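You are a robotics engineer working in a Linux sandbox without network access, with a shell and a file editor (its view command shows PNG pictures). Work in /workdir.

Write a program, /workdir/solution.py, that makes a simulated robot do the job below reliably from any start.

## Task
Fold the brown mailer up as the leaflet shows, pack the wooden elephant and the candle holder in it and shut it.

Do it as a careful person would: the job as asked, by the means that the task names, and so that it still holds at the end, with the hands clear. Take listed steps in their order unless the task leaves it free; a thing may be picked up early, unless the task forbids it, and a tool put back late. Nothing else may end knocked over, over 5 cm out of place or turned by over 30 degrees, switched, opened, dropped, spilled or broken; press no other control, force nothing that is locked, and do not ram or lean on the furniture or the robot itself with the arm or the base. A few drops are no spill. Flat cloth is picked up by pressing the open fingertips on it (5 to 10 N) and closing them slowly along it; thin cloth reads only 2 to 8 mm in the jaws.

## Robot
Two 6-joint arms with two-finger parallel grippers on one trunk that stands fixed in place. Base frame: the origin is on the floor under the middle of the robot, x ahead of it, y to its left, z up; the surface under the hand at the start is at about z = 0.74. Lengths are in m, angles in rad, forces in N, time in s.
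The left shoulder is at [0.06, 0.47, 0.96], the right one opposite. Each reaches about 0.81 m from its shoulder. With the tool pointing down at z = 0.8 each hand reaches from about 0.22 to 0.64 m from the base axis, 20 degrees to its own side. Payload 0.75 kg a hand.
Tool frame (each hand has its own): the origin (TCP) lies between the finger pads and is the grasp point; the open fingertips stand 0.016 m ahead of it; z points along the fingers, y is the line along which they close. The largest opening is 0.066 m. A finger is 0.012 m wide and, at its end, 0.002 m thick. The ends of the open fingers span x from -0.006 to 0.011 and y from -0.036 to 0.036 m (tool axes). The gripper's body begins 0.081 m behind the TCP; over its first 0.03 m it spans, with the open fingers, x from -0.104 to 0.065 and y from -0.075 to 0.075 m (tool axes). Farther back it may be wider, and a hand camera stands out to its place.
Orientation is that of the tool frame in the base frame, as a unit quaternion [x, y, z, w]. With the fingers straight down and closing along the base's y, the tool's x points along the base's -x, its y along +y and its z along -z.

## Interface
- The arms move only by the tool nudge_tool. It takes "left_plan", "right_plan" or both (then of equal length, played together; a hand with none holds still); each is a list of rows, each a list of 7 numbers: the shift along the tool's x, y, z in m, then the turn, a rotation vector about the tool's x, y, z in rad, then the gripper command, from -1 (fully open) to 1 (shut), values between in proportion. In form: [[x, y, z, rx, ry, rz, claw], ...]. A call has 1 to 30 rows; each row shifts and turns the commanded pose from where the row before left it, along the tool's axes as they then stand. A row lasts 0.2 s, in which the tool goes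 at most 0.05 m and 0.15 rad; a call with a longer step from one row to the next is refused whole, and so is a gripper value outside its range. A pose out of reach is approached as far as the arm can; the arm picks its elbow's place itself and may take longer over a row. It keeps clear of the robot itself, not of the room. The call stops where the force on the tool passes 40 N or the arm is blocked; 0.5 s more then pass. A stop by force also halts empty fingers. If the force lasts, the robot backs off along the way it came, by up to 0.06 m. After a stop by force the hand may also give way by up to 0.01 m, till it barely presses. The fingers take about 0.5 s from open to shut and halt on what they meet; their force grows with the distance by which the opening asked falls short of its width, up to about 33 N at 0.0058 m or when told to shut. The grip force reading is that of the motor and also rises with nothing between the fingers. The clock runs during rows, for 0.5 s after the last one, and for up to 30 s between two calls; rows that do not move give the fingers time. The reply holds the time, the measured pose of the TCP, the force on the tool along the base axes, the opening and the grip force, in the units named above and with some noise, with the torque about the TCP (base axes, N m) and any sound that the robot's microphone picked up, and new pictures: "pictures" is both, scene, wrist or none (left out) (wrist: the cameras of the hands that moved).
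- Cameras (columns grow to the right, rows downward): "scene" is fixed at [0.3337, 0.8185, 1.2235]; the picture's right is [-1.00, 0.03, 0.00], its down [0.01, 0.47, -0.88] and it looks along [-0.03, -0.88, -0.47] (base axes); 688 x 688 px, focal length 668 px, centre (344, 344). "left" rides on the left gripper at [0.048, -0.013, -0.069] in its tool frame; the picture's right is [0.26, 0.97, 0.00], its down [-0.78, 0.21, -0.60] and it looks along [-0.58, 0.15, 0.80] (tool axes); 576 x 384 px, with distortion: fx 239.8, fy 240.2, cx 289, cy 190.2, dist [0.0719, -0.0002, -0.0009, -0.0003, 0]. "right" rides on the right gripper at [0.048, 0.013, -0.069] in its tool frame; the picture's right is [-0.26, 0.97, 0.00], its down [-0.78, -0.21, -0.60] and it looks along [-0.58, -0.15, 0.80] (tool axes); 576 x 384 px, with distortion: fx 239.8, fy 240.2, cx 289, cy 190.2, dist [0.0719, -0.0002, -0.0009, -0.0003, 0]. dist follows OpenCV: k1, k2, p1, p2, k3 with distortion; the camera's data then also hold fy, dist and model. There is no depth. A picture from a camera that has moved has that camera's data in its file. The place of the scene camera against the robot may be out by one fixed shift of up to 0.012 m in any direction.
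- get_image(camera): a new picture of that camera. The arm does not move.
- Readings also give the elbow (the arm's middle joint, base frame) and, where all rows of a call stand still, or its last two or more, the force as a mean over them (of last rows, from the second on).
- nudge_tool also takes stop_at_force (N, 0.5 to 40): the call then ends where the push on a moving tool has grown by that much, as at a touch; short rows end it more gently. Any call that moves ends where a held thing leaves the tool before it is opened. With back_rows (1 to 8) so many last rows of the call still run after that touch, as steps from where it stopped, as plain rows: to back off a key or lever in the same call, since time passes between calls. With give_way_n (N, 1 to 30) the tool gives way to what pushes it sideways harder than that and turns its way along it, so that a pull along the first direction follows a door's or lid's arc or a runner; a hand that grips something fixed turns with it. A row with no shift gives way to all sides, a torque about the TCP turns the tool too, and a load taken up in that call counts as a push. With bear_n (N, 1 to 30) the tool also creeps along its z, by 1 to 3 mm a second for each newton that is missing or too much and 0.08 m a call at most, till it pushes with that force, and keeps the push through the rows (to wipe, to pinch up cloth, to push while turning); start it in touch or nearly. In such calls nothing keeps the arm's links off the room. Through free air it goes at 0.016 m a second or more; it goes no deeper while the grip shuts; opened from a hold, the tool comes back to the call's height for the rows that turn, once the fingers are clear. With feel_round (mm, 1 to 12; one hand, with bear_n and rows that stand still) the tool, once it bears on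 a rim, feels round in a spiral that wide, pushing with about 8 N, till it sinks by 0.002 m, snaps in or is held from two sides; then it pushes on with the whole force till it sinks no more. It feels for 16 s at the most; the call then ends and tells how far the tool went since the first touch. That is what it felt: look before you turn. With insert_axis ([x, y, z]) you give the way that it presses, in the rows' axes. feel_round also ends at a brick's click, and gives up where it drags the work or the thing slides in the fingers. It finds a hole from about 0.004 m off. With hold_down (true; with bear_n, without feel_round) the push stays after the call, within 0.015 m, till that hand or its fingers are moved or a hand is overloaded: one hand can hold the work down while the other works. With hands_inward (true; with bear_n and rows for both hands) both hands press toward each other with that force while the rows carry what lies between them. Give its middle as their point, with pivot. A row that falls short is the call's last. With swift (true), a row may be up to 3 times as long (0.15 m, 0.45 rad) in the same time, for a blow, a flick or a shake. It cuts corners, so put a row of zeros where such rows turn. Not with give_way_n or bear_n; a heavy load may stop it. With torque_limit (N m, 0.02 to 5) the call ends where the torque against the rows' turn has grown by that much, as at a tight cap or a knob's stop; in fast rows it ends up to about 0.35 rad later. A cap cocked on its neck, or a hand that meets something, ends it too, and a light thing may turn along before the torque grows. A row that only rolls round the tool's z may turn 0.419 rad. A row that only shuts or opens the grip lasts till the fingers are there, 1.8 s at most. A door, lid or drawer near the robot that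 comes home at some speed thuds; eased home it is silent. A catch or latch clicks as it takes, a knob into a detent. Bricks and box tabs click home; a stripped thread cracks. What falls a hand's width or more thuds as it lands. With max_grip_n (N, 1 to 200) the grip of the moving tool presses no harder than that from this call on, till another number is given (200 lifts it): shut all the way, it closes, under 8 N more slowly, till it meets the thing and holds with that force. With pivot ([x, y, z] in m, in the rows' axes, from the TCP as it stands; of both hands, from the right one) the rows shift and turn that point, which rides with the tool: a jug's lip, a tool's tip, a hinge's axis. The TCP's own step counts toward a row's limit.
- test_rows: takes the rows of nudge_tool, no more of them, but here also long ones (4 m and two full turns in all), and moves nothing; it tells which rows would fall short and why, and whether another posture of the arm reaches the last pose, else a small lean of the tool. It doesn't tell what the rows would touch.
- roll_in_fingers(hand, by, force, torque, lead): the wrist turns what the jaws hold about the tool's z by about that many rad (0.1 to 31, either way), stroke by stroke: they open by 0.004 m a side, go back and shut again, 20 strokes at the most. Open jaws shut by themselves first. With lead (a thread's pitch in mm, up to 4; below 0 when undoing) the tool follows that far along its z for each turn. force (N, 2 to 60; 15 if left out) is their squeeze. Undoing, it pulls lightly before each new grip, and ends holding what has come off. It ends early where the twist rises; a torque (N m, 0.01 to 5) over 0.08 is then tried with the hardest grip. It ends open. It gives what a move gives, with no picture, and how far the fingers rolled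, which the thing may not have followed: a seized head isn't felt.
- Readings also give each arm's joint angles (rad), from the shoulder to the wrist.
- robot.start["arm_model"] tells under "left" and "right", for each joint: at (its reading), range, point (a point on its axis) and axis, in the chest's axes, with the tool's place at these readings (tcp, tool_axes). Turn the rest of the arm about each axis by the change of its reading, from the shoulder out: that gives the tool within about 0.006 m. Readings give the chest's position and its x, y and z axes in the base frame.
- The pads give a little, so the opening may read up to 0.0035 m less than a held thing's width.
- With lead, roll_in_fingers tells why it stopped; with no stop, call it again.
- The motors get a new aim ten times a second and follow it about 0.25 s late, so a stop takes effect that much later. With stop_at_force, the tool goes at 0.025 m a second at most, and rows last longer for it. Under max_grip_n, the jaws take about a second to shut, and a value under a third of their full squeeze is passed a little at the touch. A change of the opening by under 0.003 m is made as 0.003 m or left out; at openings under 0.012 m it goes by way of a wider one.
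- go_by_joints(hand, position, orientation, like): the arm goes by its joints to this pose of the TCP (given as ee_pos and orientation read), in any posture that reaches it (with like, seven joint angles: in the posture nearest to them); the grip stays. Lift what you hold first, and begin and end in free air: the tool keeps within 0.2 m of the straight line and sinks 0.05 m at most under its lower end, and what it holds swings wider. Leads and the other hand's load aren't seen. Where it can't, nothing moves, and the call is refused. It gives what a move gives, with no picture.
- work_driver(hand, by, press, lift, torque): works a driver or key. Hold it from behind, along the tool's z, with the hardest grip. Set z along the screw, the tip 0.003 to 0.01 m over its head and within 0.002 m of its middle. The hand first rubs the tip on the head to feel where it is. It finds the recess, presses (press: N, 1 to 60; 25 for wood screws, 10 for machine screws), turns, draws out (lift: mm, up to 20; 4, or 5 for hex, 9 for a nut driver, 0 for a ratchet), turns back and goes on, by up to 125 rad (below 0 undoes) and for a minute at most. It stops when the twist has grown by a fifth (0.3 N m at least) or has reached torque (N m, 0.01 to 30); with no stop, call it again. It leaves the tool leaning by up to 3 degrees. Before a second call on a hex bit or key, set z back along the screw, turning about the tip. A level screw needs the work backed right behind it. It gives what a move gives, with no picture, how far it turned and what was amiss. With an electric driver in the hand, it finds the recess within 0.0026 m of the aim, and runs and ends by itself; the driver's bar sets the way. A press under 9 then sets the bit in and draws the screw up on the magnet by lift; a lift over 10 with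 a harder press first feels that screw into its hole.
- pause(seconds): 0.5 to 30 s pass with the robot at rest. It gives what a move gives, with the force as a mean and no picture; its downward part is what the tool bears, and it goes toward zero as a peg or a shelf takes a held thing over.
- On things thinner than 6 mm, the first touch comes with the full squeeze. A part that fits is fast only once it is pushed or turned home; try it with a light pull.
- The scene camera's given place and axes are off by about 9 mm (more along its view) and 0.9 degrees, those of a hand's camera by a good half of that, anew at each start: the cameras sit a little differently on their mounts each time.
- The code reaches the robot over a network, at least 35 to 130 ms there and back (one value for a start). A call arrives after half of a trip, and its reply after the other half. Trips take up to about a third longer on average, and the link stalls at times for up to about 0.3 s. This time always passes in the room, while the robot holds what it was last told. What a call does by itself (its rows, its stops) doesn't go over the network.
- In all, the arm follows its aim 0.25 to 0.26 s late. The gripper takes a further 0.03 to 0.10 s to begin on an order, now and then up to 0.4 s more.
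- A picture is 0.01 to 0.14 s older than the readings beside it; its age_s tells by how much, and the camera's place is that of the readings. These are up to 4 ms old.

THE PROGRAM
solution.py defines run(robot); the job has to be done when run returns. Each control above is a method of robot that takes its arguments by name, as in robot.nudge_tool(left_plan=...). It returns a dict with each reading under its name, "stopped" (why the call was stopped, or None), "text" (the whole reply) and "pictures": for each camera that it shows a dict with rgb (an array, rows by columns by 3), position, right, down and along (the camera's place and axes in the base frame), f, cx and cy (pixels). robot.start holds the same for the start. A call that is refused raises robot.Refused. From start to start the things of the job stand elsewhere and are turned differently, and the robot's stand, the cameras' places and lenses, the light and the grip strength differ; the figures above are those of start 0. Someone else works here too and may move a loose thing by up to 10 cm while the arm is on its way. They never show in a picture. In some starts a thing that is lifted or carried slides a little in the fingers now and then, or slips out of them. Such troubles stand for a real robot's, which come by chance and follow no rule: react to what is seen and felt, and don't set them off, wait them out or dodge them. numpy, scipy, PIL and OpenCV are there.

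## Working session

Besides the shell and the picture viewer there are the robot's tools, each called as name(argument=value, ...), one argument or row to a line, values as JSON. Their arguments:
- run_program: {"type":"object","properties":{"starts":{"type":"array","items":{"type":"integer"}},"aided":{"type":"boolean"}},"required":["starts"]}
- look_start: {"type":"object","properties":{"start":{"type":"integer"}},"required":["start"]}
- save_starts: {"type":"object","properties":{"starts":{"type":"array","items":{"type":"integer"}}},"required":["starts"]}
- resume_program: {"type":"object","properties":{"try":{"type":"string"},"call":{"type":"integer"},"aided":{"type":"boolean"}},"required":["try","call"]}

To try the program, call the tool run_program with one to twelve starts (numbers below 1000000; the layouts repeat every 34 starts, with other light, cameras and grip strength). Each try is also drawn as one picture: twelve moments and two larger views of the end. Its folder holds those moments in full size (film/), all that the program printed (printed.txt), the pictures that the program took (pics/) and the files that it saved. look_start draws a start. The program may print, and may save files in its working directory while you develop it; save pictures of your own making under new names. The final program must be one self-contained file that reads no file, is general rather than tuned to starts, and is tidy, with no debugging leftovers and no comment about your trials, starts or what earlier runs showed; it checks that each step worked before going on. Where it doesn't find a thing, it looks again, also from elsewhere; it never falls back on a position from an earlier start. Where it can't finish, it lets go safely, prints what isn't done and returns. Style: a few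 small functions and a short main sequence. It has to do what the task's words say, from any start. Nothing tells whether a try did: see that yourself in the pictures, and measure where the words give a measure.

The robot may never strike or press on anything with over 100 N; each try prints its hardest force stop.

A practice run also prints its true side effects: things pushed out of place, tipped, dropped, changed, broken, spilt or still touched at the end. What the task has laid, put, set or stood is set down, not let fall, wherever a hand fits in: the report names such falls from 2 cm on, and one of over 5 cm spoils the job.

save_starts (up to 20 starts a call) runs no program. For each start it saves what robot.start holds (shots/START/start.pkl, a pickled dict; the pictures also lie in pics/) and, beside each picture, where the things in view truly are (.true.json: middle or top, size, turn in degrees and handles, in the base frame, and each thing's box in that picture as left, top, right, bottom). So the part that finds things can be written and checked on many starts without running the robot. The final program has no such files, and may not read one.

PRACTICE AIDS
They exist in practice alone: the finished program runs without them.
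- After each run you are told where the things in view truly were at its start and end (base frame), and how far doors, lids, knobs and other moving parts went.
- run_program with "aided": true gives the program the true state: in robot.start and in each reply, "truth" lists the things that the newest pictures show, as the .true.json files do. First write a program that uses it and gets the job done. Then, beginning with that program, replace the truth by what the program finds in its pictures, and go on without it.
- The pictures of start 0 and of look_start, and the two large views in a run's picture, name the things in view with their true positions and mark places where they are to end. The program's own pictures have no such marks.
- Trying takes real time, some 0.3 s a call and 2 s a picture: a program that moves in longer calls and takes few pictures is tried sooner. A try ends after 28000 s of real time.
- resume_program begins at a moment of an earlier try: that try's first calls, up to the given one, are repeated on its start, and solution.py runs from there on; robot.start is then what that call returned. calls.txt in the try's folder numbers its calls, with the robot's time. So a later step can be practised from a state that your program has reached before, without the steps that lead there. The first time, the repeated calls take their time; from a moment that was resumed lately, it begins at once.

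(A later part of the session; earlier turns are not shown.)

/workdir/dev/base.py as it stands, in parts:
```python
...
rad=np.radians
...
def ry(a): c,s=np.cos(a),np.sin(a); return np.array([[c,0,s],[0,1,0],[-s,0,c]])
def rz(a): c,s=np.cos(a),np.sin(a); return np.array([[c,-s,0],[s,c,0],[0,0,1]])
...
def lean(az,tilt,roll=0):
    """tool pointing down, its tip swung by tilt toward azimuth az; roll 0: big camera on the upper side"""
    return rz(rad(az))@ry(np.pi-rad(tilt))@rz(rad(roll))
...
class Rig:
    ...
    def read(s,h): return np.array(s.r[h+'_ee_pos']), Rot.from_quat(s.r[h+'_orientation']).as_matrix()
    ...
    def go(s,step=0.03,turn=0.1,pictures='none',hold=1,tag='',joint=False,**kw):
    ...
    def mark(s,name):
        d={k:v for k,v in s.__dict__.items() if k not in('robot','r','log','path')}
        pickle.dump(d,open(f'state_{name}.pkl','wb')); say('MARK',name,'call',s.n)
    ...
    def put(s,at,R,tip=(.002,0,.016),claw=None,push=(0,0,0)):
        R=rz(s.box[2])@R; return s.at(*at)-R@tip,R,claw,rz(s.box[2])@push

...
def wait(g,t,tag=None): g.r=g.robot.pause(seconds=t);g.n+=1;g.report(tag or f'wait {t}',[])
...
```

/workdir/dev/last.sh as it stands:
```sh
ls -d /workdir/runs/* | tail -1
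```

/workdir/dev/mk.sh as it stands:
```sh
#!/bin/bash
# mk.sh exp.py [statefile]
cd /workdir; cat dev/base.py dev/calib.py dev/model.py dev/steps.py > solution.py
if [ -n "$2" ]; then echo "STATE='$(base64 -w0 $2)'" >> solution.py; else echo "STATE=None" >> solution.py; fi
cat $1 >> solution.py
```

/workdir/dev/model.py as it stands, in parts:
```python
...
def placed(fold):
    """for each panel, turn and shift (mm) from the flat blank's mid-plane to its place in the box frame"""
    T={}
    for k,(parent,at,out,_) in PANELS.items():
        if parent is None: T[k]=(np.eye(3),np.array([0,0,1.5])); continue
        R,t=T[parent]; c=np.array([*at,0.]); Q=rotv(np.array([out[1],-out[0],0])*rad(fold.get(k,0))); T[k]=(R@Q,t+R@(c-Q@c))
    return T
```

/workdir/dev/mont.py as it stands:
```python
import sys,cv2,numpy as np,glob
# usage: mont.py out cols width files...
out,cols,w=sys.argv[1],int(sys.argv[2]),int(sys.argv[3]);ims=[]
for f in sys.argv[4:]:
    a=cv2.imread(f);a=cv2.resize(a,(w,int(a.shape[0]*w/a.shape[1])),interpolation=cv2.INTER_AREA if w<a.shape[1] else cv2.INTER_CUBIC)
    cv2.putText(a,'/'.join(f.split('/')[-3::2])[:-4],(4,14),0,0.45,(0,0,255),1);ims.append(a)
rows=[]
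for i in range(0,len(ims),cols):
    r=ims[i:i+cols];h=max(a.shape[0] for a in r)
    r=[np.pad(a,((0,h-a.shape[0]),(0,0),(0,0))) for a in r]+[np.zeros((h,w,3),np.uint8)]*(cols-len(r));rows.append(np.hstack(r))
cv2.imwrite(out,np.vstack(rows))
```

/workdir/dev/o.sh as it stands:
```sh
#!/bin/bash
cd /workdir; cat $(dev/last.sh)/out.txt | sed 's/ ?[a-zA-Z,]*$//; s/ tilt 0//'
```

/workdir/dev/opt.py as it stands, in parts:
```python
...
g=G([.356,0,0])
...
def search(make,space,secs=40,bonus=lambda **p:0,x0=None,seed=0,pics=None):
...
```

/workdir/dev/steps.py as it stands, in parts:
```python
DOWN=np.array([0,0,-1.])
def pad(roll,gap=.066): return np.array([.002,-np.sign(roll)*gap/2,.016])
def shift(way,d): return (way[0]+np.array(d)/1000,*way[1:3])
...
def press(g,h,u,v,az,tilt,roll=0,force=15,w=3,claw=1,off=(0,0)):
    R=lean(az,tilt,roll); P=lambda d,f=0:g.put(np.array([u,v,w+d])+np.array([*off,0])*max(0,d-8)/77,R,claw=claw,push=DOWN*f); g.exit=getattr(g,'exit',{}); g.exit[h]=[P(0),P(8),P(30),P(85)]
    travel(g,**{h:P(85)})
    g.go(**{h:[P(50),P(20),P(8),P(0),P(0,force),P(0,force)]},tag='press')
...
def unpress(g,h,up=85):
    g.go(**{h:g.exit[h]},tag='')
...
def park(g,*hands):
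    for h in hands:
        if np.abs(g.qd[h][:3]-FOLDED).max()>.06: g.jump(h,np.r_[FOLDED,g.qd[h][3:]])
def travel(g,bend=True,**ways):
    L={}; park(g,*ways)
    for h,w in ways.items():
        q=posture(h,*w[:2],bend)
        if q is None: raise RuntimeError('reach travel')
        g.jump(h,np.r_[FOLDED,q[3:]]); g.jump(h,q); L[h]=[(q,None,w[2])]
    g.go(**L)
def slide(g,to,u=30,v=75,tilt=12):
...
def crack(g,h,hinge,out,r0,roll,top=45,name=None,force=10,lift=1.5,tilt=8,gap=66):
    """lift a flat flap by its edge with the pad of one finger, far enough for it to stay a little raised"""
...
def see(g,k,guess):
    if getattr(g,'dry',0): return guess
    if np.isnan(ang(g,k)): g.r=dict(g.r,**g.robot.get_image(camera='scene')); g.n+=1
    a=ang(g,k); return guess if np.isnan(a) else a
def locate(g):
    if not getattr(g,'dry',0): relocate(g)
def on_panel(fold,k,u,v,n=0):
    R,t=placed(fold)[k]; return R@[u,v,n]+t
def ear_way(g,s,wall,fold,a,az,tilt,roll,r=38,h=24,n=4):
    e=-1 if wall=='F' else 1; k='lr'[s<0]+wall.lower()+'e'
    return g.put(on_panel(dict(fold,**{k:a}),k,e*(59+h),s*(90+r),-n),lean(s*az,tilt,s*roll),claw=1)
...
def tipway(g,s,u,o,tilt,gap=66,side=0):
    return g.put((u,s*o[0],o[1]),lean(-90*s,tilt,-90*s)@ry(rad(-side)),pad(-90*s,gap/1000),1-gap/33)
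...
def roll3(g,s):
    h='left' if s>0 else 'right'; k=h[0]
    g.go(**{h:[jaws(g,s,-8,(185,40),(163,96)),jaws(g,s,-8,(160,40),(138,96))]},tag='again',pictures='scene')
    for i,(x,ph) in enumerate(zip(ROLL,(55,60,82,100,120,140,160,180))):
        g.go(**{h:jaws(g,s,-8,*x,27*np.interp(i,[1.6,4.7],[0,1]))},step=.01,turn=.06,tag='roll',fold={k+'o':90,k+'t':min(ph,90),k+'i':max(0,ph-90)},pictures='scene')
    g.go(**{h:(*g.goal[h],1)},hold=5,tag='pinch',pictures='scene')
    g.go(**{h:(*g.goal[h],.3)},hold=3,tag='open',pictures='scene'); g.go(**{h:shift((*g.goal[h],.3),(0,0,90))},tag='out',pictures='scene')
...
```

```bash
cd /workdir; cat >> dev/steps.py <<'EOF'
def behind(g,a,v=68,n=0):
    Q=ry(-rad(a)); r,t=np.interp(a,[45,120],[135,60]),np.interp(a,[45,120],[105,128])
    return g.put([59,0,0]+Q@[r,v,n],Q@lean(-90,t,-90),claw=1)
def back_hard(g,top=170):
    a0=see(g,'B',45)
    press(g,'right',-10,-152,90,42,claw=-1,force=18)
    travel(g,-1,left=behind(g,a0,190,-15))
    g.go(left=[behind(g,a0,68,-15),*[behind(g,a) for a in range(50,131,10)]],tag='up',fold=dict(B=128,lid=2),pictures='scene')
    end=behind(g,140); Q=lambda a:(behind(g,a)[0]-behind(g,a)[1]@[.002,0,.016]*-1-end[1]@[.002,0,.016],end[1],1)
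    g.go(left=[Q(a) for a in range(140,top+1,10)],tag='over',fold=dict(B=150),pictures='scene')
    wait(g,6)
    g.go(left=[Q(150),Q(140)]+[behind(g,a) for a in(130,120,105,90,75)],tag='back',fold=dict(B=88,lid=0))
    g.go(left=behind(g,75,190),tag='out',pictures='scene')
    park(g,'left'); unpress(g,'right'); park(g,'right')
def front_up(g):
    press(g,'right',-12,-32,65,10,-29,force=17,off=(0,-20))
    crack(g,'left',(-82,90),(0,1),54,-90,name='lfe',top=50,force=7)
    P=lambda a,v=78,dw=0,az=-90:g.put((-59-46*np.cos(rad(a))-6*np.sin(rad(a)),v,1+46*np.sin(rad(a))+dw),lean(az,57,-90),pad(-90),-1)
    g.go(left=[P(0,170,60),P(0,165,12),P(0,155),P(0,130),P(0,105),P(0,90),P(0)],tag='under',fold=dict(lfe=33),pictures='scene')
    az=lambda a:np.interp(a,[10,60],[-90,-70])
    g.go(left=[P(a,az=az(a)) for a in(4,8,12,18,25,35,45)],tag='raise',fold=dict(F=45),pictures='scene')
    g.go(left=[P(a,az=az(a)) for a in range(55,106,10)],tag='raise',fold=dict(F=105),pictures='scene')
    wait(g,4)
    g.go(left=[P(a,az=-70) for a in(90,70,55,45)]+[P(45,170,30,-70)],tag='back',fold=dict(F=60,lfe=20),pictures='scene')
    park(g,'left'); unpress(g,'right'); park(g,'right')
EOF
cat > dev/e4.py <<'EOF'
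def main(g):
    locate(g); g.fold.update(B=43)
    slide(g,np.array([.315,0,0]),u=25,v=120); locate(g); g.mark('q1')
    back_hard(g); locate(g); g.mark('q2')
    slide(g,np.array([.395,0,0]),u=-5,v=190,tilt=35); locate(g); g.mark('q3')
    front_up(g); locate(g); g.mark('q4')
EOF
dev/mk.sh dev/e4.py runs/030_start5/state_p2.pkl; python dev/dry.py
```

```text
calls 144
7 slide (9) l.rail/lw=0@0 l.finger/lbe=0@0 l.finger/lw=0@0 r.rail/rw=0@0 r.finger/rbe=0@0
15  (15) l.limit=5@14
16  (15) l.rail/table=-10@14 l.rail/leaflet=-2@14
18 up (22) l.limit=1@4 l.finger/B=0@20 l.finger/lid=0@20 l.finger/lbe=0@21 l.finger/lw=0@21
19 over (5) l.cam/table=-10@4 l.rail/li=0@4 l.cam/lbe=3@4 l.cam/lo=1@4 l.cam/lt=3@4 l.cam/li=7@4
22 out (5) l.limit=3@4
36  (15) r.rail/tk=6@14
38 press (8) r.rail/lid=1@6 r.rail/rw=4@0
41  (15) hands=8@14
43 edge (9) hands=6@0 l.bigcam/lw=4@6
44 crack (25) hands=5@24
45 cracked (4) hands=3@0
46 under (16) l.finger/table=2@12 l.finger/lfe=0@14
47 raise (7) l.finger/F=0@2
48 raise (6) hands=1@4 r.finger/F=0@5
52  (5) r.rail/rw=6@2 r.rail/tk=6@4
```

```bash
cd /workdir; cat > /tmp/o7.py <<'EOF'
exec(open('/workdir/dev/opt.py').read())
g.box[0]=.32
import sys
def make(az0,t0,r0,az1,t1,r1,az2,t2,r2,rr0,rr1,v):
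    F=[];T=['l.B','l.lid','l.lw','l.lbe']
    for a in(38,60,75,90,110,130,152):
        I=lambda *x:np.interp(a,[45,90,150],x)
        fo=dict(B=a+4*(a<45),lw=21,lid=2,lbe=-25*(a>140),rbe=-25*(a>140))
        tip=on_panel({'B':a},'B',59+I(rr0,rr1,58),v,-4)
        F.append(({'left':g.put(tip,lean(I(az0,az1,az2),I(t0,t1,t2),I(r0,r1,r2)),claw=1),'bendl':-1,'right':g.put((-10,-155,3),lean(90,42,0),claw=-1)},fo,T))
    return F
def lean_pen(**p):
    o=0
    for W,fo,T in make(**p):
        n=placed(fo)['B'][0][:,2];o+=min(0,W['left'][1][:,2]@n-.25)*40
    return o
search(make,dict(az0=(-140,-90),t0=(60,110),r0=(-110,20),az1=(-150,-90),t1=(50,100),r1=(-110,40),az2=(-150,-70),t2=(25,70),r2=(-100,60),rr0=(70,150),rr1=(58,110),v=(50,72)),100,lean_pen,pics=[0,3,6],seed=int(sys.argv[1]))
EOF
python /tmp/o7.py 1 & python /tmp/o7.py 2; wait
```

```text
699 4.5 {'az0': -101, 't0': 83, 'r0': -23, 'az1': -130, 't1': 83, 'r1': -3, 'az2': -150, 't2': 41, 'r2': -28, 'rr0': 123, 'rr1': 105, 'v': 65}
   l.limit=14@0 r.sing=18@0 r.cam/table=20@0 l.cam/table=23@0 l.rail/leaflet=26@0 r.bigcam/rw=27@4 l.rail/lw=29@0 [ 0.7  0.9  1.3 -2.4 -1.3  1.4] [ 0.6  0.5  2.3 -1.4 -0.6  0.5]
700 4.7 {'az0': -105, 't0': 80, 'r0': -24, 'az1': -130, 't1': 82, 'r1': 32, 'az2': -123, 't2': 47, 'r2': -61, 'rr0': 115, 'rr1': 109, 'v': 72}
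   l.limit=14@0 r.sing=18@0 r.cam/table=20@0 l.cam/table=24@0 l.rail/leaflet=26@0 r.bigcam/rw=27@4 r.finger/rbe=29@5 [ 0.6  0.7  1.7 -2.1 -1.   2. ] [ 0.6  0.5  2.3 -1.4 -0.6  0.5]
```

```bash
cd /workdir; cat > /tmp/o8.py <<'EOF'
exec(open('/workdir/dev/opt.py').read())
g.box[0]=.385
import sys
def make(hu,hv,haz,ht,hr,ct,cs,az1,t1,r1,top):
    F=[];T=['l.F','l.lfe'];H=g.put((hu,hv,3),lean(haz,ht,hr),claw=1);fo=dict(B=86,lw=21,lid=2,lbe=-12,rbe=-12)
    for a in(0,50): F.append(({'left':g.put((-82,90+54*np.cos(rad(a)),54*np.sin(rad(a))),lean(-90,ct,-90)@ry(rad(cs)),pad(-90),-1),'right':H},dict(fo,lfe=a),T))
    P=lambda a,v=78:g.put((-59-46*np.cos(rad(a))-6*np.sin(rad(a)),v,1+46*np.sin(rad(a))),lean(np.interp(a,[10,60],[-90,az1]),np.interp(a,[10,60],[57,t1]),np.interp(a,[10,60],[-90,r1])),pad(-90),-1)
    for a in(0,30,60,80,top): F.append(({'left':P(a),'right':H},dict(fo,lfe=33,F=a),T))
    return F
search(make,dict(hu=(-30,-10),hv=(-70,-20),haz=(30,130),ht=(0,45),hr=(-130,130),ct=(5,25),cs=(-20,20),az1=(-75,-55),t1=(50,75),r1=(-100,-60),top=(95,110)),100,lambda hv,hu,top,**k:hv*.08-hu*.2+top*.1,pics=[0,3,6],seed=int(sys.argv[1]))
EOF
python /tmp/o8.py 1 & python /tmp/o8.py 2; wait
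```

```text
592 12.7 {'hu': -26, 'hv': -20, 'haz': 123, 'ht': 15, 'hr': -59, 'ct': 25, 'cs': 5, 'az1': -66, 't1': 62, 'r1': -97, 'top': 99}
   l.swing=0@2 l.bigcam/lw=4@1 r.cam/lid=7@0 r.finger/F=9@6 r.cam/B=11@0 hands=15@6 l.sing=15@0 [ 0.9  0.5  2.3  2.7  0.7 -1.3] [ 0.9  0.9  1.3  0.3  0.9 -2.5]
568 20.7 {'hu': -18, 'hv': -20, 'haz': 99, 'ht': 11, 'hr': -82, 'ct': 5, 'cs': -19, 'az1': -63, 't1': 60, 'r1': -71, 'top': 95}
   r.cam/lid=11@0 l.sing=14@0 r.finger/F=16@6 l.rail/table=17@2 l.finger/table=17@2 hands=18@6 r.cam/B=18@0 [ 0.9  0.5  2.3 -0.2 -0.7  1.3] [ 0.9  0.8  1.3  0.2  0.9 -2.3]
```

```bash
cd /workdir; python - <<'EOF'
s=open('dev/steps.py').read()
s=s[:s.index('def behind(')]
s+='''def behind(g,a,v=66,n=4):
    I=lambda *x:np.interp(a,[45,90,150],x)
    return g.put(on_panel({'B':a},'B',59+I(115,95,58),v,-n),lean(I(-105,-128,-130),I(80,80,45),I(-22,0,-35)),claw=1)
def back_hard(g,top=170):
    a0=see(g,'B',45)
    press(g,'right',-10,-155,90,42,claw=-1,force=18)
    travel(g,-1,left=behind(g,a0,190,20))
    g.go(left=[behind(g,a0,66,20),*[behind(g,a) for a in range(50,131,10)]],tag='up',fold=dict(B=128,lid=2),pictures='scene')
    g.go(left=[behind(g,a) for a in range(140,top+1,10)],tag='over',fold=dict(B=150),pictures='scene')
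    wait(g,6)
    g.go(left=[behind(g,a) for a in(150,135,120,105,90,75)],tag='back',fold=dict(B=88,lid=0))
    g.go(left=behind(g,75,190),tag='out',pictures='scene')
    park(g,'left'); unpress(g,'right'); park(g,'right')
def front_up(g):
    press(g,'right',-18,-24,99,11,-82,force=17,off=(0,-20))
    crack(g,'left',(-88,90),(0,1),54,-90,name='lfe',top=50,force=7)
    def P(a,v=78,dw=0):
        I=lambda *x:np.interp(a,[10,60],x)
        return g.put((-59-46*np.cos(rad(a))-6*np.sin(rad(a)),v,1+46*np.sin(rad(a))+dw),lean(I(-90,-63),I(57,60),I(-90,-71)),pad(-90),-1)
    g.go(left=[P(0,170,60),P(0,165,12),P(0,155),P(0,130),P(0,105),P(0,90),P(0)],tag='under',fold=dict(lfe=33),pictures='scene')
    g.go(left=[P(a) for a in(4,8,12,18,25,35,45)],tag='raise',fold=dict(F=45),pictures='scene')
    g.go(left=[P(a) for a in range(55,106,10)],tag='raise',fold=dict(F=100),pictures='scene')
    wait(g,4)
    g.go(left=[P(a) for a in(90,70,55,45)]+[P(45,170,30)],tag='back',fold=dict(F=60,lfe=20),pictures='scene')
    park(g,'left'); unpress(g,'right'); park(g,'right')
'''
open('dev/steps.py','w').write(s)
EOF
dev/mk.sh dev/e4.py runs/030_start5/state_p2.pkl; python dev/dry.py
```

```text
calls 144
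7 slide (9) l.rail/lw=0@0 l.finger/lbe=0@0 l.finger/lw=0@0 r.rail/rw=0@0 r.finger/rbe=0@0
19 over (6) l.finger/lid=0@4 l.finger/lw=0@4 l.finger/B=0@4 l.finger/lbe=0@5
46 under (16) l.finger/table=2@12 l.finger/lfe=0@14
47 raise (7) l.finger/F=0@2
48 raise (6) hands=18@5
```

resume_program(
  try="030_start5",
  call=90,
  aided=true,
)

```text
start 5: the program ran to its end; ended at 314 s after 48 calls; force stops 1, the hardest at 40 N; side effects: gift box is still touched; picture: runs/050_start5/film.png
truly, at the start (base frame, m): brown mailer middle [0.315, -0.041, 0.741], turned -87.0 degrees; wooden elephant middle [0.385, 0.263, 0.748], turned -159.0 degrees; brown mailer inside top [0.319, -0.04, 0.743], turned -87.0 degrees; candle holder middle [0.342, -0.339, 0.75], turned -90.0 degrees; brown mailer right inner wall middle [0.325, -0.231, 0.741], turned to 0.0 degrees (shut 90.0, open 0.0); brown mailer right wall top middle [0.323, -0.198, 0.741], turned to 0.0 degrees (shut 90.0, open 0.0); brown mailer right back ear middle [0.409, -0.152, 0.741], turned to 0.0 degrees (shut 90.0, open 0.0); brown mailer right outer wall middle [0.321, -0.164, 0.741], turned to -0.0 degrees (shut 90.0, open 0.0); brown mailer right lid wing middle [0.498, -0.136, 0.741], turned to 0.0 degrees (shut 90.0, open 0.0); brown mailer right front ear middle [0.233, -0.161, 0.741], turned to -0.0 degrees (shut 90.0, open 0.0); brown mailer left outer wall middle [0.308, 0.083, 0.741], turned to -0.0 degrees (shut 90.0, open 0.0); brown mailer left wall top middle [0.306, 0.117, 0.741], turned to 0.0 degrees (shut 90.0, open 0.0); brown mailer left front ear middle [0.22, 0.071, 0.741], turned to -0.0 degrees (shut 90.0, open 0.0); brown mailer left inner wall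 middle [0.304, 0.15, 0.741], turned to 0.0 degrees (shut 90.0, open 0.0); brown mailer back wall middle [0.404, -0.036, 0.741], turned to -0.0 degrees (shut 90.0, open 0.0); brown mailer left back ear middle [0.397, 0.08, 0.741], turned to 0.0 degrees (shut 90.0, open 0.0)
truly, at the end (base frame, m): brown mailer middle [0.378, 0.001, 0.741], turned -90.0 degrees; wooden elephant middle [0.265, 0.448, 0.748], turned -160.0 degrees; brown mailer inside top [0.382, 0.001, 0.743], turned -90.0 degrees; candle holder middle [0.264, -0.451, 0.75], turned -90.0 degrees; brown mailer left front ear middle [0.289, 0.114, 0.751], turned to 22.2 degrees (shut 90.0, open 0.0); brown mailer front wall middle [0.288, 0.0, 0.742], turned to 0.0 degrees (shut 90.0, open 0.0); brown mailer back wall middle [0.438, 0.001, 0.772], turned to 87.6 degrees (shut 90.0, open 0.0); brown mailer right outer wall middle [0.379, -0.123, 0.742], turned to 0.0 degrees (shut 90.0, open 0.0); brown mailer right front ear middle [0.29, -0.116, 0.742], turned to 0.7 degrees (shut 90.0, open 0.0); brown mailer left outer wall middle [0.377, 0.125, 0.742], turned to 0.0 degrees (shut 90.0, open 0.0); brown mailer left wall top middle [0.376, 0.158, 0.742], turned to -0.0 degrees (shut 90.0, open 0.0); brown mailer left inner wall middle [0.376, 0.192, 0.742], turned to 0.0 degrees (shut 90.0, open 0.0); brown mailer right back ear middle [0.45, -0.112, 0.77], turned to -26.2 degrees (shut 90.0, open 0.0); brown mailer right wall top middle [0.379, -0.157, 0.742], turned to -0.0 degrees (shut 90.0, open 0.0); brown mailer lid middle [0.441, 0.001, 0.86], turned to 0.1 degrees (shut 90.0, open 0.0); brown mailer right lid wing middle [0.442, -0.104, 0.861], turned to 0.1 degrees (shut 90.0, open 0.0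)
truly, parts that move: brown mailer right inner wall turns from 90 (shut) to 0 (open) degrees: 0 at the start, 0 to 0.5 on the way, 0 at the end; brown mailer right wall top turns from 90 (shut) to 0 (open) degrees: 0 at the start, -0.3 to 0.2 on the way, -0 at the end; brown mailer right back ear turns from 90 (shut) to 0 (open) degrees: 0 at the start, -57.5 to 0 on the way, -26.2 at the end; brown mailer right outer wall turns from 90 (shut) to 0 (open) degrees: -0 at the start, -0 to -0 on the way, 0 at the end; brown mailer right lid wing turns from 90 (shut) to 0 (open) degrees: 0 at the start, 0 to 0.1 on the way, 0.1 at the end; brown mailer right front ear turns from 90 (shut) to 0 (open) degrees: -0 at the start, -0 to 0.7 on the way, 0.7 at the end; brown mailer left outer wall turns from 90 (shut) to 0 (open) degrees: -0 at the start, -0 to -0 on the way, 0 at the end; brown mailer left wall top turns from 90 (shut) to 0 (open) degrees: 0 at the start, -0.1 to 0.2 on the way, -0 at the end
```

```bash
cd /workdir; dev/o.sh | tail -40
```

```text
#97 grab |l e[ 0 -1  0] r0 F[ 6 -4 16] w0 |r e[-1  0  2] r0 F[-1 -2 18] w0  || [0.377, 0.002, 0.741] 0 B=43 lw=21
#98 slide |l e[3 3 1] r0 F[ 9 -7  2] w0 |r e[ 5 -2  2] r0 F[9 5 4] w0  || [0.322, 0.0, 0.742] 0
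#99 off |l e[ 0 -1 -1] r0 F[-1  2 -6] w0 |r e[-1  1 -1] r0 F[ 0 -1 -5] w0  || [0.322, 0.001, 0.742] -1
MARK q1 call 99
#105 press |r e[ 1 -1  5] r1 F[-3 -6 29] w66  || 
#110 up |l e[ 3 -1  6] r1 F[11 -7 -3] w0  || B=126 lid=3
#111 over |l e[11 -3 27] r3 F[ 3  9 28] w0  || [0.322, 0.001, 0.741] -1 B=142 lbe=-8 rbe=-8
#112 wait 6  || B=156 lbe=-55 rbe=-58 lid=-1
#113 back |l e[1 1 2] r0 F[12 -5 -6] w0  || [0.322, 0.001, 0.742] -1 B=90 lbe=-26 rbe=-26
#114 out |l e[0 2 4] r0 F[11 -3 -6] w0  || 
MARK q2 call 117
#123 grab |l e[1 2 3] r0 F[-8  8 22] w0 |r e[-1  0  4] r1 F[-11  -8  25] w0  || [0.323, 0.001, 0.742] -1
#124 slide |l e[-7 -1  2] r1 F[-17   7  24] w0 |r e[-7  2  4] r1 F[-16  -6  24] w0  || [0.375, 0.0, 0.742] 0
#125 off |l e[ 0  2 -1] r0 F[-1 -1 -6] w0 |r e[ 0 -1  0] r0 F[ 0  0 -6] w0  || [0.377, 0.0, 0.741] 0
MARK q3 call 125
#130 press |r e[-1 -1  1] r0 F[-4 -6 22] w0  || B=88
#135 edge |l e[-1  0  0] r0 F[-5 16  8] w66 |r e[-1 -1  1] r0 F[ -2 -13  25] w0  || [0.378, 0.0, 0.741] 0
#136 crack |l e[-1  0  4] r0 F[-6 14  6] w66 |r e[-1 -1  1] r0 F[-3 -8 23] w0  || lfe=52
#137 cracked |l e[1 0 1] r0 F[-1  0 -6] w66 |r e[-1 -1  1] r0 F[-4 -8 23] w0  || lfe=22
#138 under |l e[-2 63  0] r1 F[0 1 3] w66 stopped in row 15 (left hand): the force on the tool passed its limit at 40 N (the reading || [0.378, 0.001, 0.741] 0
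RuntimeError('stopped') ['run178', 'main534', 'front_up522', 'go130']
```

```bash
cd /workdir; python - <<'EOF'
import pickle,numpy as np
L=pickle.load(open('runs/050_start5/log.pkl','rb'));print(L[-1]['text'][:1500])
EOF
ls runs/050_start5/film | tail -4; python dev/mont.py pics/a.png 2 600 $(ls runs/050_start5/film/* | tail -4)
```

```text
time: 314.4
left_ee_pos: [0.2889, 0.1358, 0.7893]
left_orientation: [-0.025, 0.865, -0.501, 0.008]
left_wrist_force: [-0.1, 0.8, 3.4]
left_ft_torque: [0.35, 0.09, 0.07]
left_grip_width: 0.0659
left_gripper_force: 0.2
left_joint angles: [0.628, 0.564, 0.0, 2.367, 2.131, 0.929, -1.353]
left_elbow: [0.2301, 0.3459, 1.1819]
right_ee_pos: [0.3587, -0.0319, 0.7582]
right_orientation: [0.996, 0.039, -0.021, -0.079]
right_wrist_force: [0.1, -0.4, 2.4]
right_ft_torque: [0.09, -0.2, -0.02]
right_grip_width: 0.0
right_gripper_force: 17.7
right_joint angles: [0.923, 0.822, 0.0, 1.332, 0.169, 0.901, -2.396]
right_elbow: [0.217, -0.2621, 1.1202]
left joints allow a turn about the tool's z of: [1.571, -2.618]
chest position: [-0.0001, 0.0001, 0.96]
chest axes: [[1.0, 0.0, 0.0001], [0.0, 1.0, 0.0], [-0.0001, 0.0, 1.0]]
stops so far: 1, the hardest at 40 N
stopped in row 15 (left hand): the force on the tool passed its limit at 40 N (the readings are from after the stop); the commanded pose is now the measured one
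08_291s.png
09_309s.png
10_314s.png
11_314s.png
```

View /workdir/pics/a.png

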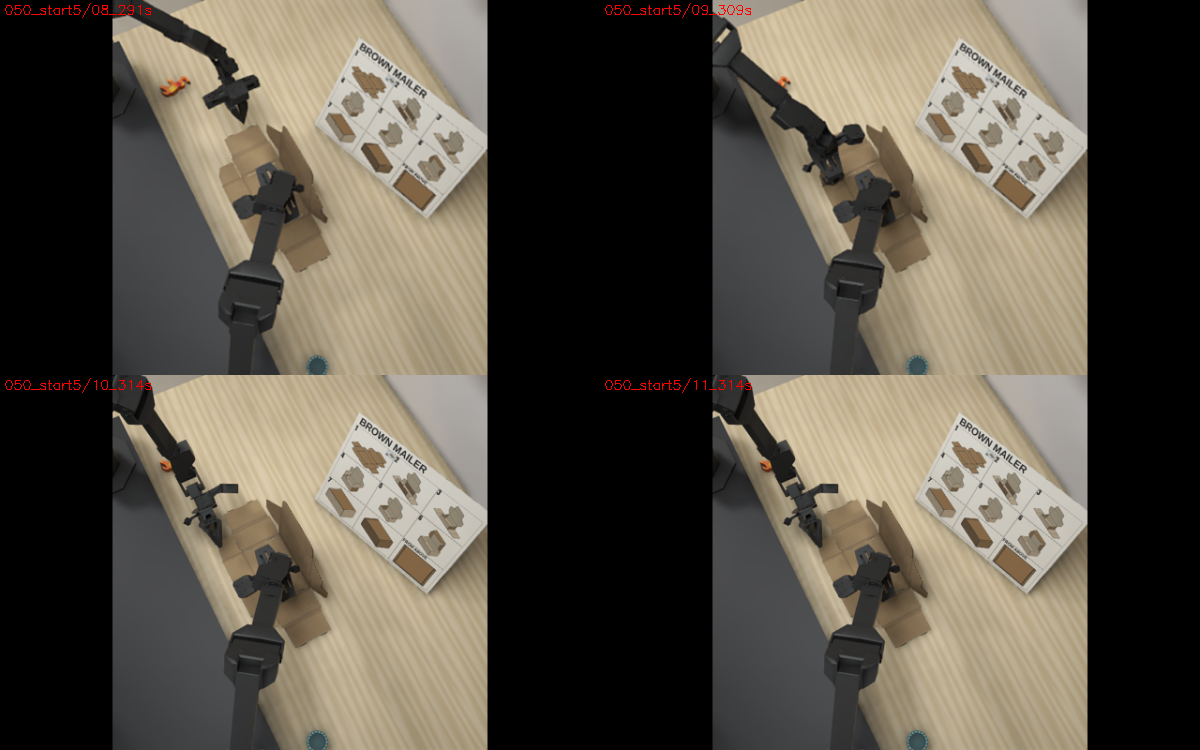

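```bash
cd /workdir; python - <<'EOF'
s=open('dev/steps.py').read()
s=s[:s.index('def front_up(')]
s+='''def front_up(g):
    press(g,'right',-18,-16,99,11,-82,force=17,off=(0,-20))
    crack(g,'left',(-88,90),(0,1),54,-90,name='lfe',top=50,force=7)
    def E(a,v=103,w=2,gap=44):
        Q=ry(rad(a)); return g.put([-59,0,1.5]+Q@[-38,v,w],Q@lean(-90,58,-90),pad(-90,gap/1000),1-gap/33)
    g.go(left=[E(0,170,60),E(0,165,12),E(0,155,1),E(0,125,1),E(0,110,3)],tag='under',fold=dict(lfe=30))
    g.go(left=[E(0,103,6,gap) for gap in(44,36,28,20,12,4,0)],hold=3,tag='pinch',pictures='scene')
    g.go(left=[E(a,103,6,0) for a in range(4,45,4)],tag='crack',fold=dict(F=40),pictures='scene')
    wait(g,2)
    g.go(left=[E(a,103,6,0) for a in(35,28,22)]+[E(20,103,4,20),E(20,150,25,30)],tag='back',fold=dict(F=20,lfe=22),pictures='scene')
    def P(a,v=78,dw=0):
        I=lambda *x:np.interp(a,[10,60],x)
        return g.put((-59-46*np.cos(rad(a))-6*np.sin(rad(a)),v,1+46*np.sin(rad(a))+dw),lean(I(-90,-63),I(57,60),I(-90,-71)),pad(-90),-1)
    g.go(left=[P(0,165,20),P(0,150,2),P(0,105,2),P(0,90,2),P(0,78,2)],tag='under',pictures='scene')
    g.go(left=[P(a) for a in(10,18,25,35,45)],tag='raise',fold=dict(F=45),pictures='scene')
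    g.go(left=[P(a) for a in range(55,106,10)],tag='raise',fold=dict(F=100),pictures='scene')
    wait(g,4)
    g.go(left=[P(a) for a in(90,70,55,45)]+[P(45,170,30)],tag='back',fold=dict(F=60,lfe=20),pictures='scene')
    park(g,'left'); unpress(g,'right'); park(g,'right')
'''
open('dev/steps.py','w').write(s)
EOF
cat > dev/e4.py <<'EOF'
def main(g):
    locate(g); g.fold.update(B=88,lbe=-26,rbe=-26)
    front_up(g); locate(g); g.mark('q4')
EOF
dev/mk.sh dev/e4.py runs/050_start5/state_q3.pkl; python dev/dry.py
```

```text
FAIL reach left raise 1 1 [ 1.0018  0.467   2.3341  3.0088  0.7089 -1.8513]
calls 144
2  (15) r.cam/tk=7@12
10 crack (25) hands=18@24
12 under (14) l.rail/table=7@12
13 pinch (7) l.finger/lfe=0@6 l.rail/table=-6@6
14 crack (11) l.bigcam/table=-18@10 l.bigcam/li=0@8
16 back (9) l.rail/table=0@4
18 raise (5) l.finger/F=0@2
```

```bash
cd /workdir; python - <<'EOF'
s=open('dev/steps.py').read()
s=s.replace("Q@lean(-90,58,-90),pad(-90,gap/1000),1-gap/33)","Q@lean(-90,47,-90)@ry(rad(-a*.6)),pad(-90,gap/1000),1-gap/33)")
s=s.replace("g.go(left=[E(0,170,60),E(0,165,12),E(0,155,1),E(0,125,1),E(0,110,3)]","travel(g,-1,left=E(0,170,70))\n    g.go(left=[E(0,165,12),E(0,155,1),E(0,125,1),E(0,110,5)]")
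s=s.replace("E(0,103,6,gap)","E(0,101,9,gap)").replace("E(a,103,6,0) for a in range(4,45,4)","E(a,101,9,0) for a in range(4,41,4)").replace("E(a,103,6,0) for a in(35,28,22)]+[E(20,103,4,20),E(20,150,25,30)]","E(a,101,9,0) for a in(35,28,22)]+[E(20,103,6,20),E(20,150,35,30)]")
open('dev/steps.py','w').write(s)
EOF
dev/mk.sh dev/e4.py runs/050_start5/state_q3.pkl; python dev/dry.py q | cut -c1-150
```

```text
calls 154
    0  [ 0.4  0.3  2.   0.9  0.7 -1.8] [ 0.6 -0.3  2.   0.9  0.7 -1.8]
    1  [ 0.4  0.3  2.   0.9  0.7 -1.8] [ 0.6 -0.3  2.   0.2  1.  -2.3]
2  (15) r.cam/tk=7@12
    2  [ 0.4  0.3  2.   0.9  0.7 -1.8] [ 0.9  0.6  1.4  0.2  1.  -2.3]
    3  [ 0.4  0.3  2.   0.9  0.7 -1.8] [ 0.9  0.6  1.4  0.2  1.  -2.3]
    4 press [ 0.4  0.3  2.   0.9  0.7 -1.8] [ 0.9  0.8  1.3  0.2  0.9 -2.3]
    5  [ 0.6 -0.3  2.   0.9  0.7 -1.8] [ 0.9  0.8  1.3  0.2  0.9 -2.3]
    6  [ 0.6 -0.3  2.   0.1  0.8  0.8] [ 0.9  0.8  1.3  0.2  0.9 -2.3]
    7  [0.9 0.4 1.9 0.1 0.8 0.8] [ 0.9  0.8  1.3  0.2  0.9 -2.3]
    8  [0.9 0.4 1.9 0.1 0.8 0.8] [ 0.9  0.8  1.3  0.2  0.9 -2.3]
    9 edge [0.9 0.6 1.9 0.1 0.6 0.8] [ 0.9  0.8  1.3  0.2  0.9 -2.3]
10 crack (25) hands=18@24
    10 crack [1.  0.5 1.8 0.1 0.7 0.9] [ 0.9  0.8  1.3  0.2  0.9 -2.3]
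    11 cracked [0.9 0.3 1.9 0.1 0.8 0.8] [ 0.9  0.8  1.3  0.2  0.9 -2.3]
    12  [ 0.6 -0.3  2.   0.1  0.8  0.8] [ 0.9  0.8  1.3  0.2  0.9 -2.3]
    13  [ 0.6 -0.3  2.  -1.5 -0.7  2.3] [ 0.9  0.8  1.3  0.2  0.9 -2.3]
    14  [ 0.6  0.2  2.4 -1.5 -0.7  2.3] [ 0.9  0.8  1.3  0.2  0.9 -2.3]
    15  [ 0.6  0.2  2.4 -1.5 -0.7  2.3] [ 0.9  0.8  1.3  0.2  0.9 -2.3]
16 under (5) l.finger/lfe=0@4
    16 under [ 0.8  0.5  2.2 -1.2 -0.6  2.1] [ 0.9  0.8  1.3  0.2  0.9 -2.3]
    17 pinch [ 0.7  0.6  2.2 -1.2 -0.6  2. ] [ 0.9  0.8  1.3  0.2  0.9 -2.3]
18 crack (10) l.limit=5@9
    18 crack [ 0.7  0.5  2.1 -1.7 -0.6  3. ] [ 0.9  0.8  1.3  0.2  0.9 -2.3]
    19 wait 2 [ 0.7  0.5  2.1 -1.7 -0.6  3. ] [ 0.9  0.8  1.3  0.2  0.9 -2.3]
    20 back [ 0.6  0.4  2.3 -1.6 -0.7  2.6] [ 0.9  0.8  1.3  0.2  0.9 -2.3]
    21 under [ 0.8  0.6  2.2 -1.  -0.8  1.9] [ 0.9  0.8  1.3  0.2  0.9 -2.3]
22 raise (5) l.finger/F=0@2
    22 raise [ 0.9  0.5  2.3 -0.4 -0.7  1.5] [ 0.9  0.8  1.3  0.2  0.9 -2.3]
23 raise (6) hands=14@5
    23 raise [ 0.9  0.5  2.3 -0.3 -0.7  1.4] [ 0.9  0.8  1.3  0.2  0.9 -2.3]
    24 wait 4 [ 0.9  0.5  2.3 -0.3 -0.7  1.4] [ 0.9  0.8  1.3  0.2  0.9 -2.3]
    25 back [ 0.7  0.3  2.6 -0.7 -0.8  1.5] [ 0.9  0.8  1.3  0.2  0.9 -2.3]
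    26  [ 0.6 -0.3  2.  -0.7 -0.8  1.5] [ 0.9  0.8  1.3  0.2  0.9 -2.3]
    27  [ 0.6 -0.3  2.  -0.7 -0.8  1.5] [ 0.9  0.6  1.4  0.2  1.  -2.3]
28  (15) r.cam/tk=7@2
    28  [ 0.6 -0.3  2.  -0.7 -0.8  1.5] [ 0.6 -0.3  2.   0.2  1.  -2.3]
```

```bash
cd /workdir; sed -i 's/ry(rad(-a\*.6))/ry(rad(-a*.3))/' dev/steps.py; dev/mk.sh dev/e4.py runs/050_start5/state_q3.pkl; python dev/dry.py | cut -c1-150
```

```text
calls 154
2  (15) r.cam/tk=7@12
10 crack (25) hands=18@24
16 under (5) l.finger/lfe=0@4
18 crack (10) l.limit=3@9
22 raise (5) l.finger/F=0@2
23 raise (6) hands=14@5
28  (15) r.cam/tk=7@2
```

resume_program(
  try="050_start5",
  call=125,
  aided=true,
)

```text
start 5: the program ran to its end; ended at 348 s after 29 calls; force stops 0; side effects: none; picture: runs/051_start5/film.png
truly, at the start (base frame, m): brown mailer middle [0.315, -0.041, 0.741], turned -87.0 degrees; wooden elephant middle [0.385, 0.263, 0.748], turned -159.0 degrees; brown mailer inside top [0.319, -0.04, 0.743], turned -87.0 degrees; candle holder middle [0.342, -0.339, 0.75], turned -90.0 degrees; brown mailer right inner wall middle [0.325, -0.231, 0.741], turned to 0.0 degrees (shut 90.0, open 0.0); brown mailer right wall top middle [0.323, -0.198, 0.741], turned to 0.0 degrees (shut 90.0, open 0.0); brown mailer right back ear middle [0.409, -0.152, 0.741], turned to 0.0 degrees (shut 90.0, open 0.0); brown mailer right outer wall middle [0.321, -0.164, 0.741], turned to -0.0 degrees (shut 90.0, open 0.0); brown mailer right lid wing middle [0.498, -0.136, 0.741], turned to 0.0 degrees (shut 90.0, open 0.0); brown mailer right front ear middle [0.233, -0.161, 0.741], turned to -0.0 degrees (shut 90.0, open 0.0); brown mailer left outer wall middle [0.308,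 0.083, 0.741], turned to -0.0 degrees (shut 90.0, open 0.0); brown mailer left wall top middle [0.306, 0.117, 0.741], turned to 0.0 degrees (shut 90.0, open 0.0); brown mailer left front ear middle [0.22, 0.071, 0.741], turned to -0.0 degrees (shut 90.0, open 0.0); brown mailer left inner wall middle [0.304, 0.15, 0.741], turned to 0.0 degrees (shut 90.0, open 0.0); brown mailer back wall middle [0.404, -0.036, 0.741], turned to -0.0 degrees (shut 90.0, open 0.0); brown mailer left back ear middle [0.397, 0.08, 0.741], turned to 0.0 degrees (shut 90.0, open 0.0)
truly, at the end (base frame, m): brown mailer middle [0.379, 0.002, 0.741], turned -90.0 degrees; wooden elephant middle [0.265, 0.448, 0.748], turned -160.0 degrees; brown mailer inside top [0.383, 0.002, 0.743], turned -90.0 degrees; candle holder middle [0.264, -0.451, 0.75], turned -90.0 degrees; brown mailer right lid wing middle [0.443, -0.102, 0.861], turned to 0.1 degrees (shut 90.0, open 0.0); brown mailer tuck flap middle [0.447, 0.002, 0.944], turned to 0.1 degrees (shut 90.0, open 0.0); brown mailer right inner wall middle [0.379, -0.189, 0.742], turned to 0.0 degrees (shut 90.0, open 0.0); brown mailer right front ear middle [0.302, -0.114, 0.765], turned to 0.7 degrees (shut 90.0, open 0.0); brown mailer right wall top middle [0.379, -0.156, 0.742], turned to -0.0 degrees (shut 90.0, open 0.0); brown mailer right back ear middle [0.45, -0.111, 0.77], turned to -26.2 degrees (shut 90.0, open 0.0); brown mailer lid middle [0.443, 0.002, 0.86], turned to 0.1 degrees (shut 90.0, open 0.0); brown mailer right outer wall middle [0.379, -0.122, 0.742], turned to 0.0 degrees (shut 90.0, open 0.0); brown mailer front wall middle [0.301, 0.002, 0.766], turned to 52.9 degrees (shut 90.0, open 0.0); brown mailer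 back wall middle [0.439, 0.002, 0.772], turned to 87.3 degrees (shut 90.0, open 0.0); brown mailer left lid wing middle [0.435, 0.105, 0.861], turned to 20.9 degrees (shut 90.0, open 0.0)
truly, parts that move: brown mailer right inner wall turns from 90 (shut) to 0 (open) degrees: 0 at the start, 0 to 0.5 on the way, 0 at the end; brown mailer right wall top turns from 90 (shut) to 0 (open) degrees: 0 at the start, -0.3 to 0.2 on the way, -0 at the end; brown mailer right back ear turns from 90 (shut) to 0 (open) degrees: 0 at the start, -57.5 to 0 on the way, -26.2 at the end; brown mailer right outer wall turns from 90 (shut) to 0 (open) degrees: -0 at the start, -0 to -0 on the way, 0 at the end; brown mailer right lid wing turns from 90 (shut) to 0 (open) degrees: 0 at the start, 0 to 0.1 on the way, 0.1 at the end; brown mailer right front ear turns from 90 (shut) to 0 (open) degrees: -0 at the start, -0 to 0.7 on the way, 0.7 at the end; brown mailer left outer wall turns from 90 (shut) to 0 (open) degrees: -0 at the start, -0 to -0 on the way, 0 at the end; brown mailer left wall top turns from 90 (shut) to 0 (open) degrees: 0 at the start, -0.1 to 0.2 on the way, -0 at the end
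```

```bash
cd /workdir; dev/o.sh | tail -40
```

```text
#130 press |r e[-1 -1  1] r0 F[ 0 -2 22] w0  || B=88
#135 edge |l e[-2 -1  0] r0 F[-5 16  8] w66 |r e[-1 -1  1] r0 F[ -6 -18  22] w0  || [0.378, 0.0, 0.741] 0
#136 crack |l e[-1  0  4] r0 F[-7 13  6] w66 |r e[-1 -1  1] r0 F[ 0 -8 25] w0  || lfe=52
#137 cracked |l e[2 0 1] r0 F[ 0  0 -5] w66 |r e[-1 -1  1] r0 F[ -8 -11  21] w0  || lfe=22
#142 under |l e[-2  3  1] r0 F[-5  6  3] w44  || [0.378, 0.001, 0.741] 0 lfe=29
#143 pinch |l e[ 1 -1  2] r0 F[ 2 -4  2] w2  || [0.378, 0.001, 0.741] 1 lfe=43
#144 crack |l e[-5  1 -4] r2 F[-8  1  0] w3  || [0.377, 0.002, 0.741] 1 F=27 lfe=45
#145 wait 2  || 
#146 back |l e[ 0 -1  1] r0 F[ 7 -4 -6] w30  || F=12 lfe=27
#147 under |l e[-1  1 -2] r0 F[-4  7  4] w66  || lfe=30
#148 raise |l e[ -4   4 -12] r2 F[  3  -4 -16] w66  || F=34 lfe=41
#149 raise |l e[-6 -1 -3] r1 F[-10   6   4] w66  || [0.378, 0.002, 0.741] 0 F=93 lfe=27
#150 wait 4  || [0.379, 0.002, 0.741] 0 F=95
#151 back |l e[-1 -2 -1] r0 F[ 5 -6 -7] w66  || F=53
MARK q4 call 154
```

```bash
cd /workdir; cat >> dev/steps.py <<'EOF'
def G_front(g,s,w=30,c=1,u=-59,f=0): return g.put((u,-60*s,w),lean(90*s,8,180),claw=c,push=DOWN*f)
def hold_front(g,s,to=None):
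    o='right' if s>0 else 'left'; a=see(g,'F',55); u=-59-32/np.tan(rad(a)); G=lambda *a,**k:G_front(g,s,*a,**k)
    travel(g,**{o:G(110,-1,u)})
    g.go(**{o:[G(70,-1,u),G(30,-1,u)]},tag='astride'); g.go(**{o:G(30,1,-62)},step=.005,hold=3,tag='grip',fold=dict(F=90))
    if to is not None: g.box=np.array(to,float)
    g.go(**{o:[G(),G(),G(f=10)]},step=.01,tag='hold',pictures='scene')
def let_front(g,s):
    o='right' if s>0 else 'left'; G=lambda *a,**k:G_front(g,s,*a,**k)
    g.go(**{o:[G(),G(30,0,-66),G(30,-1,-72),G(30,-1,-72),G(110,-1,-72)]},tag='let',fold=dict(F=60),pictures='scene'); park(g,o)
def ears(g,s):
    h='left' if s>0 else 'right'
    for wall,az in(('B',(-104,-61)),('F',(-93,-102))):
        k='lr'[s<0]+wall.lower()+'e'; fo=dict(g.fold,**{wall:see(g,wall,86)}); a0=min(0,see(g,k,-26))-20
        P=lambda a,**kw:ear_way(g,s,wall,fo,a,np.interp(a,[0,155],az),52,90,**kw)
        if wall=='B': travel(g,-1,**{h:shift(P(a0,r=90),(0,0,60))})
        g.go(**{h:[shift(P(a0,r=90),(0,0,60)),P(a0,r=50),P(a0),P(0)]},tag='at '+k)
        g.go(**{h:[P(a) for a in range(10,101,10)]},tag='in',fold={k:95})
        g.go(**{h:[P(a) for a in range(110,161,10)]},tag='over',fold={k:155},pictures='scene')
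        wait(g,5)
        g.go(**{h:[P(a) for a in(140,120,100,85,70)]+[shift(P(70),rz(g.box[2])@(0,s*70,60))]},tag='back',fold={k:88},pictures='scene')
    park(g,h)
def right_back(g,s):
    h='left' if s>0 else 'right'
    def P(a,v=66,n=4): return g.put(on_panel({'B':a},'B',59+95,v*s,-n),lean(-128*s,80,0),claw=1)
    travel(g,-1,**{h:P(70,190,15)})
    g.go(**{h:[P(70,66,15),P(75),P(85),P(95)]},tag='up',fold=dict(B=92)); wait(g,1)
    g.go(**{h:[P(85),P(78),P(78,190)]},tag='back',fold=dict(B=88),pictures='scene'); park(g,h)
def outer_wall(g,s):
    h='left' if s>0 else 'right'; k=h[0]; o=OTHER[h]; G=lambda *a,**k:G_front(g,s,*a,**k)
    travel(g,**{h:tipway(g,s,-10,(250,60),57)})
    g.go(**{o:G(55)},tag='lift',pictures='scene')
    g.go(**{h:[tipway(g,s,-10,(245,12),57),tipway(g,s,-10,(235,1),57),tipway(g,s,-10,(215,1),57),tipway(g,s,-10,(195,1),57)]},tag='under')
    g.go(**{o:[G(),G(f=10)]},step=.008,tag='down',fold={k+'o':8},pictures='scene')
    def arc(a): return tipway(g,s,-10,(93.3+102*np.cos(rad(a))+2*np.sin(rad(a)),1+102*np.sin(rad(a))),np.interp(a,[0,50],[57,70]))
    g.go(**{h:[arc(a) for a in(4,8,12,20,30,45,60,70,80,90)]},tag='raise',fold={k+'o':90},pictures='scene')
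    for ph in(30,50,70,85,100): g.go(**{h:tipway(g,s,-10,(94-42*np.sin(rad(ph)),66+42*np.cos(rad(ph))),np.interp(ph,[0,115],[70,40]),66,np.interp(ph,[40,110],[0,20]))},step=.008,tag='bend',fold={k+'t':ph},pictures='scene')
    g.go(**{h:[tipway(g,s,-10,(70,100),60),tipway(g,s,-10,(120,110),65),tipway(g,s,-10,(185,80),70)]},tag='back',fold={k+'t':55,k+'o':50},pictures='scene')
EOF
cat > dev/e4.py <<'EOF'
def main(g):
    locate(g); g.fold.update(B=88,F=53,lbe=-26,rbe=-26)
    hold_front(g,-1,(.39,0,0)); ears(g,-1); let_front(g,-1); locate(g); g.mark('q5')
    hold_front(g,1,(.39,0,0)); ears(g,1); right_back(g,1); g.mark('q6')
    outer_wall(g,1); g.mark('q7'); roll3(g,1); g.mark('q8')
EOF
dev/mk.sh dev/e4.py runs/051_start5/state_q4.pkl; python dev/dry.py | cut -c1-190
```

```text
FAIL reach left  0 1 [ 0.1963  1.2782  0.72   -1.9415 -1.9086  1.0378]
calls 198
4 grip (4) l.finger/F=0@3
9 at rbe (6) r.finger/rbe=0@4
14 at rfe (11) r.bigcam/platform=4@8 r.finger/rfe=0@10
16 over (6) r.finger/F=0@5
26 grip (4) r.finger/F=0@3
31 at lbe (6) l.finger/lbe=0@4
32 in (10) l.rail/lw=0@9
33 over (6) l.rail/lfe=8@4 l.finger/lw=1@5
35 back (9) l.rail/lw=0@2
36 at lfe (11) l.bigcam/platform=4@8
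38 over (6) l.finger/lfe=0@2 l.cam/lw=6@4 l.finger/F=0@5
42  (15) l.limit=-4@14
43  (15) l.wrist/leaflet=-50@14 l.rail/leaflet=-43@14 l.arm/leaflet=-38@14
```

```bash
cd /workdir; cat > /tmp/o9.py <<'EOF'
exec(open('/workdir/dev/opt.py').read())
g.box[0]=.39
import sys
wall=sys.argv[1];e=-1 if wall=='F' else 1;k='l'+wall.lower()+'e';A0=-45 if wall=='B' else -18
def make(az0,t0,r0,az1,t1,r1,h):
    F=[];T=['l.'+k,'r.F'];H=G_front(g,1)
    for a in(A0,0,40,80,120,158):
        I=lambda *x:np.interp(a,[A0,158],x)
        fo={'B':88,'F':90,'lw':24,'lbe':90,'rbe':88,'rfe':88,k:max(a,A0+19)}
        if a>100: fo[wall]-=10*(wall=='B')
        F.append(({'left':g.put(on_panel(dict(fo,**{k:a}),k,e*(59+h),90+38,-4),lean(I(az0,az1),I(t0,t1),I(r0,r1)),claw=1),'bendl':int(sys.argv[2]),'right':H},fo,T))
    return F
def pen(**p):
    o=0
    for W,fo,T in make(**p)[1:]:
        n=placed(fo)[k][0][:,2];o+=min(0,W['left'][1][:,2]@n-.1)*30
    return o-p['h']*.1
search(make,dict(az0=(-150,-50),t0=(5,65),r0=(-150,150),az1=(-150,-30),t1=(5,65),r1=(-150,150),h=(18,32)),130,pen,pics=[0,3,5],seed=1)
EOF
(python /tmp/o9.py B 1; python /tmp/o9.py F 1) > /tmp/a1 & (python /tmp/o9.py B -1; python /tmp/o9.py F -1) >/tmp/a2; wait; cat /tmp/a1 /tmp/a2
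```

```text
866 7.4 {'az0': -112, 't0': 46, 'r0': 150, 'az1': -60, 't1': 55, 'r1': 91, 'h': 28}
   r.finger/rfe=12@0 l.sing=14@5 l.rail/lw=20@5 l.tip/B=21@5 l.bigcam/lfe=22@5 l.rail/lo=22@5 l.rail/lt=22@5 [0.7 0.7 1.9 2.6 0.5 1.9] [0.9 0.6 1.6 0.1 0.8 2.4]
898 7.2 {'az0': -68, 't0': 50, 'r0': -27, 'az1': -103, 't1': 51, 'r1': -119, 'h': 20}
   r.finger/rfe=12@0 l.finger/F=14@5 l.wrist/lw=16@5 l.tip/F=17@5 l.rail/li=18@4 l.bigcam/lw=19@5 l.sing=19@1 [ 0.7  0.7  1.8  1.4  0.8 -0.3] [0.9 0.6 1.6 0.1 0.8 2.4]
849 7.4 {'az0': -112, 't0': 44, 'r0': 150, 'az1': -60, 't1': 56, 'r1': 91, 'h': 31}
   r.finger/rfe=12@0 l.sing=15@5 l.rail/lw=20@5 l.tip/B=21@5 l.rail/lo=23@5 l.bigcam/lfe=23@5 l.rail/lt=23@5 [ 0.7  0.7  1.9 -0.6 -0.5 -1.3] [0.9 0.6 1.6 0.1 0.8 2.4]
937 6.9 {'az0': -66, 't0': 52, 'r0': -38, 'az1': -103, 't1': 54, 'r1': -117, 'h': 25}
   r.finger/rfe=12@0 l.finger/F=15@5 l.rail/li=16@5 l.wrist/lw=16@5 l.tip/F=18@5 l.rail/table=19@5 l.bigcam/lw=19@5 [ 0.6  0.7  1.8 -1.6 -0.8  2.8] [0.9 0.6 1.6 0.1 0.8 2.4]
```

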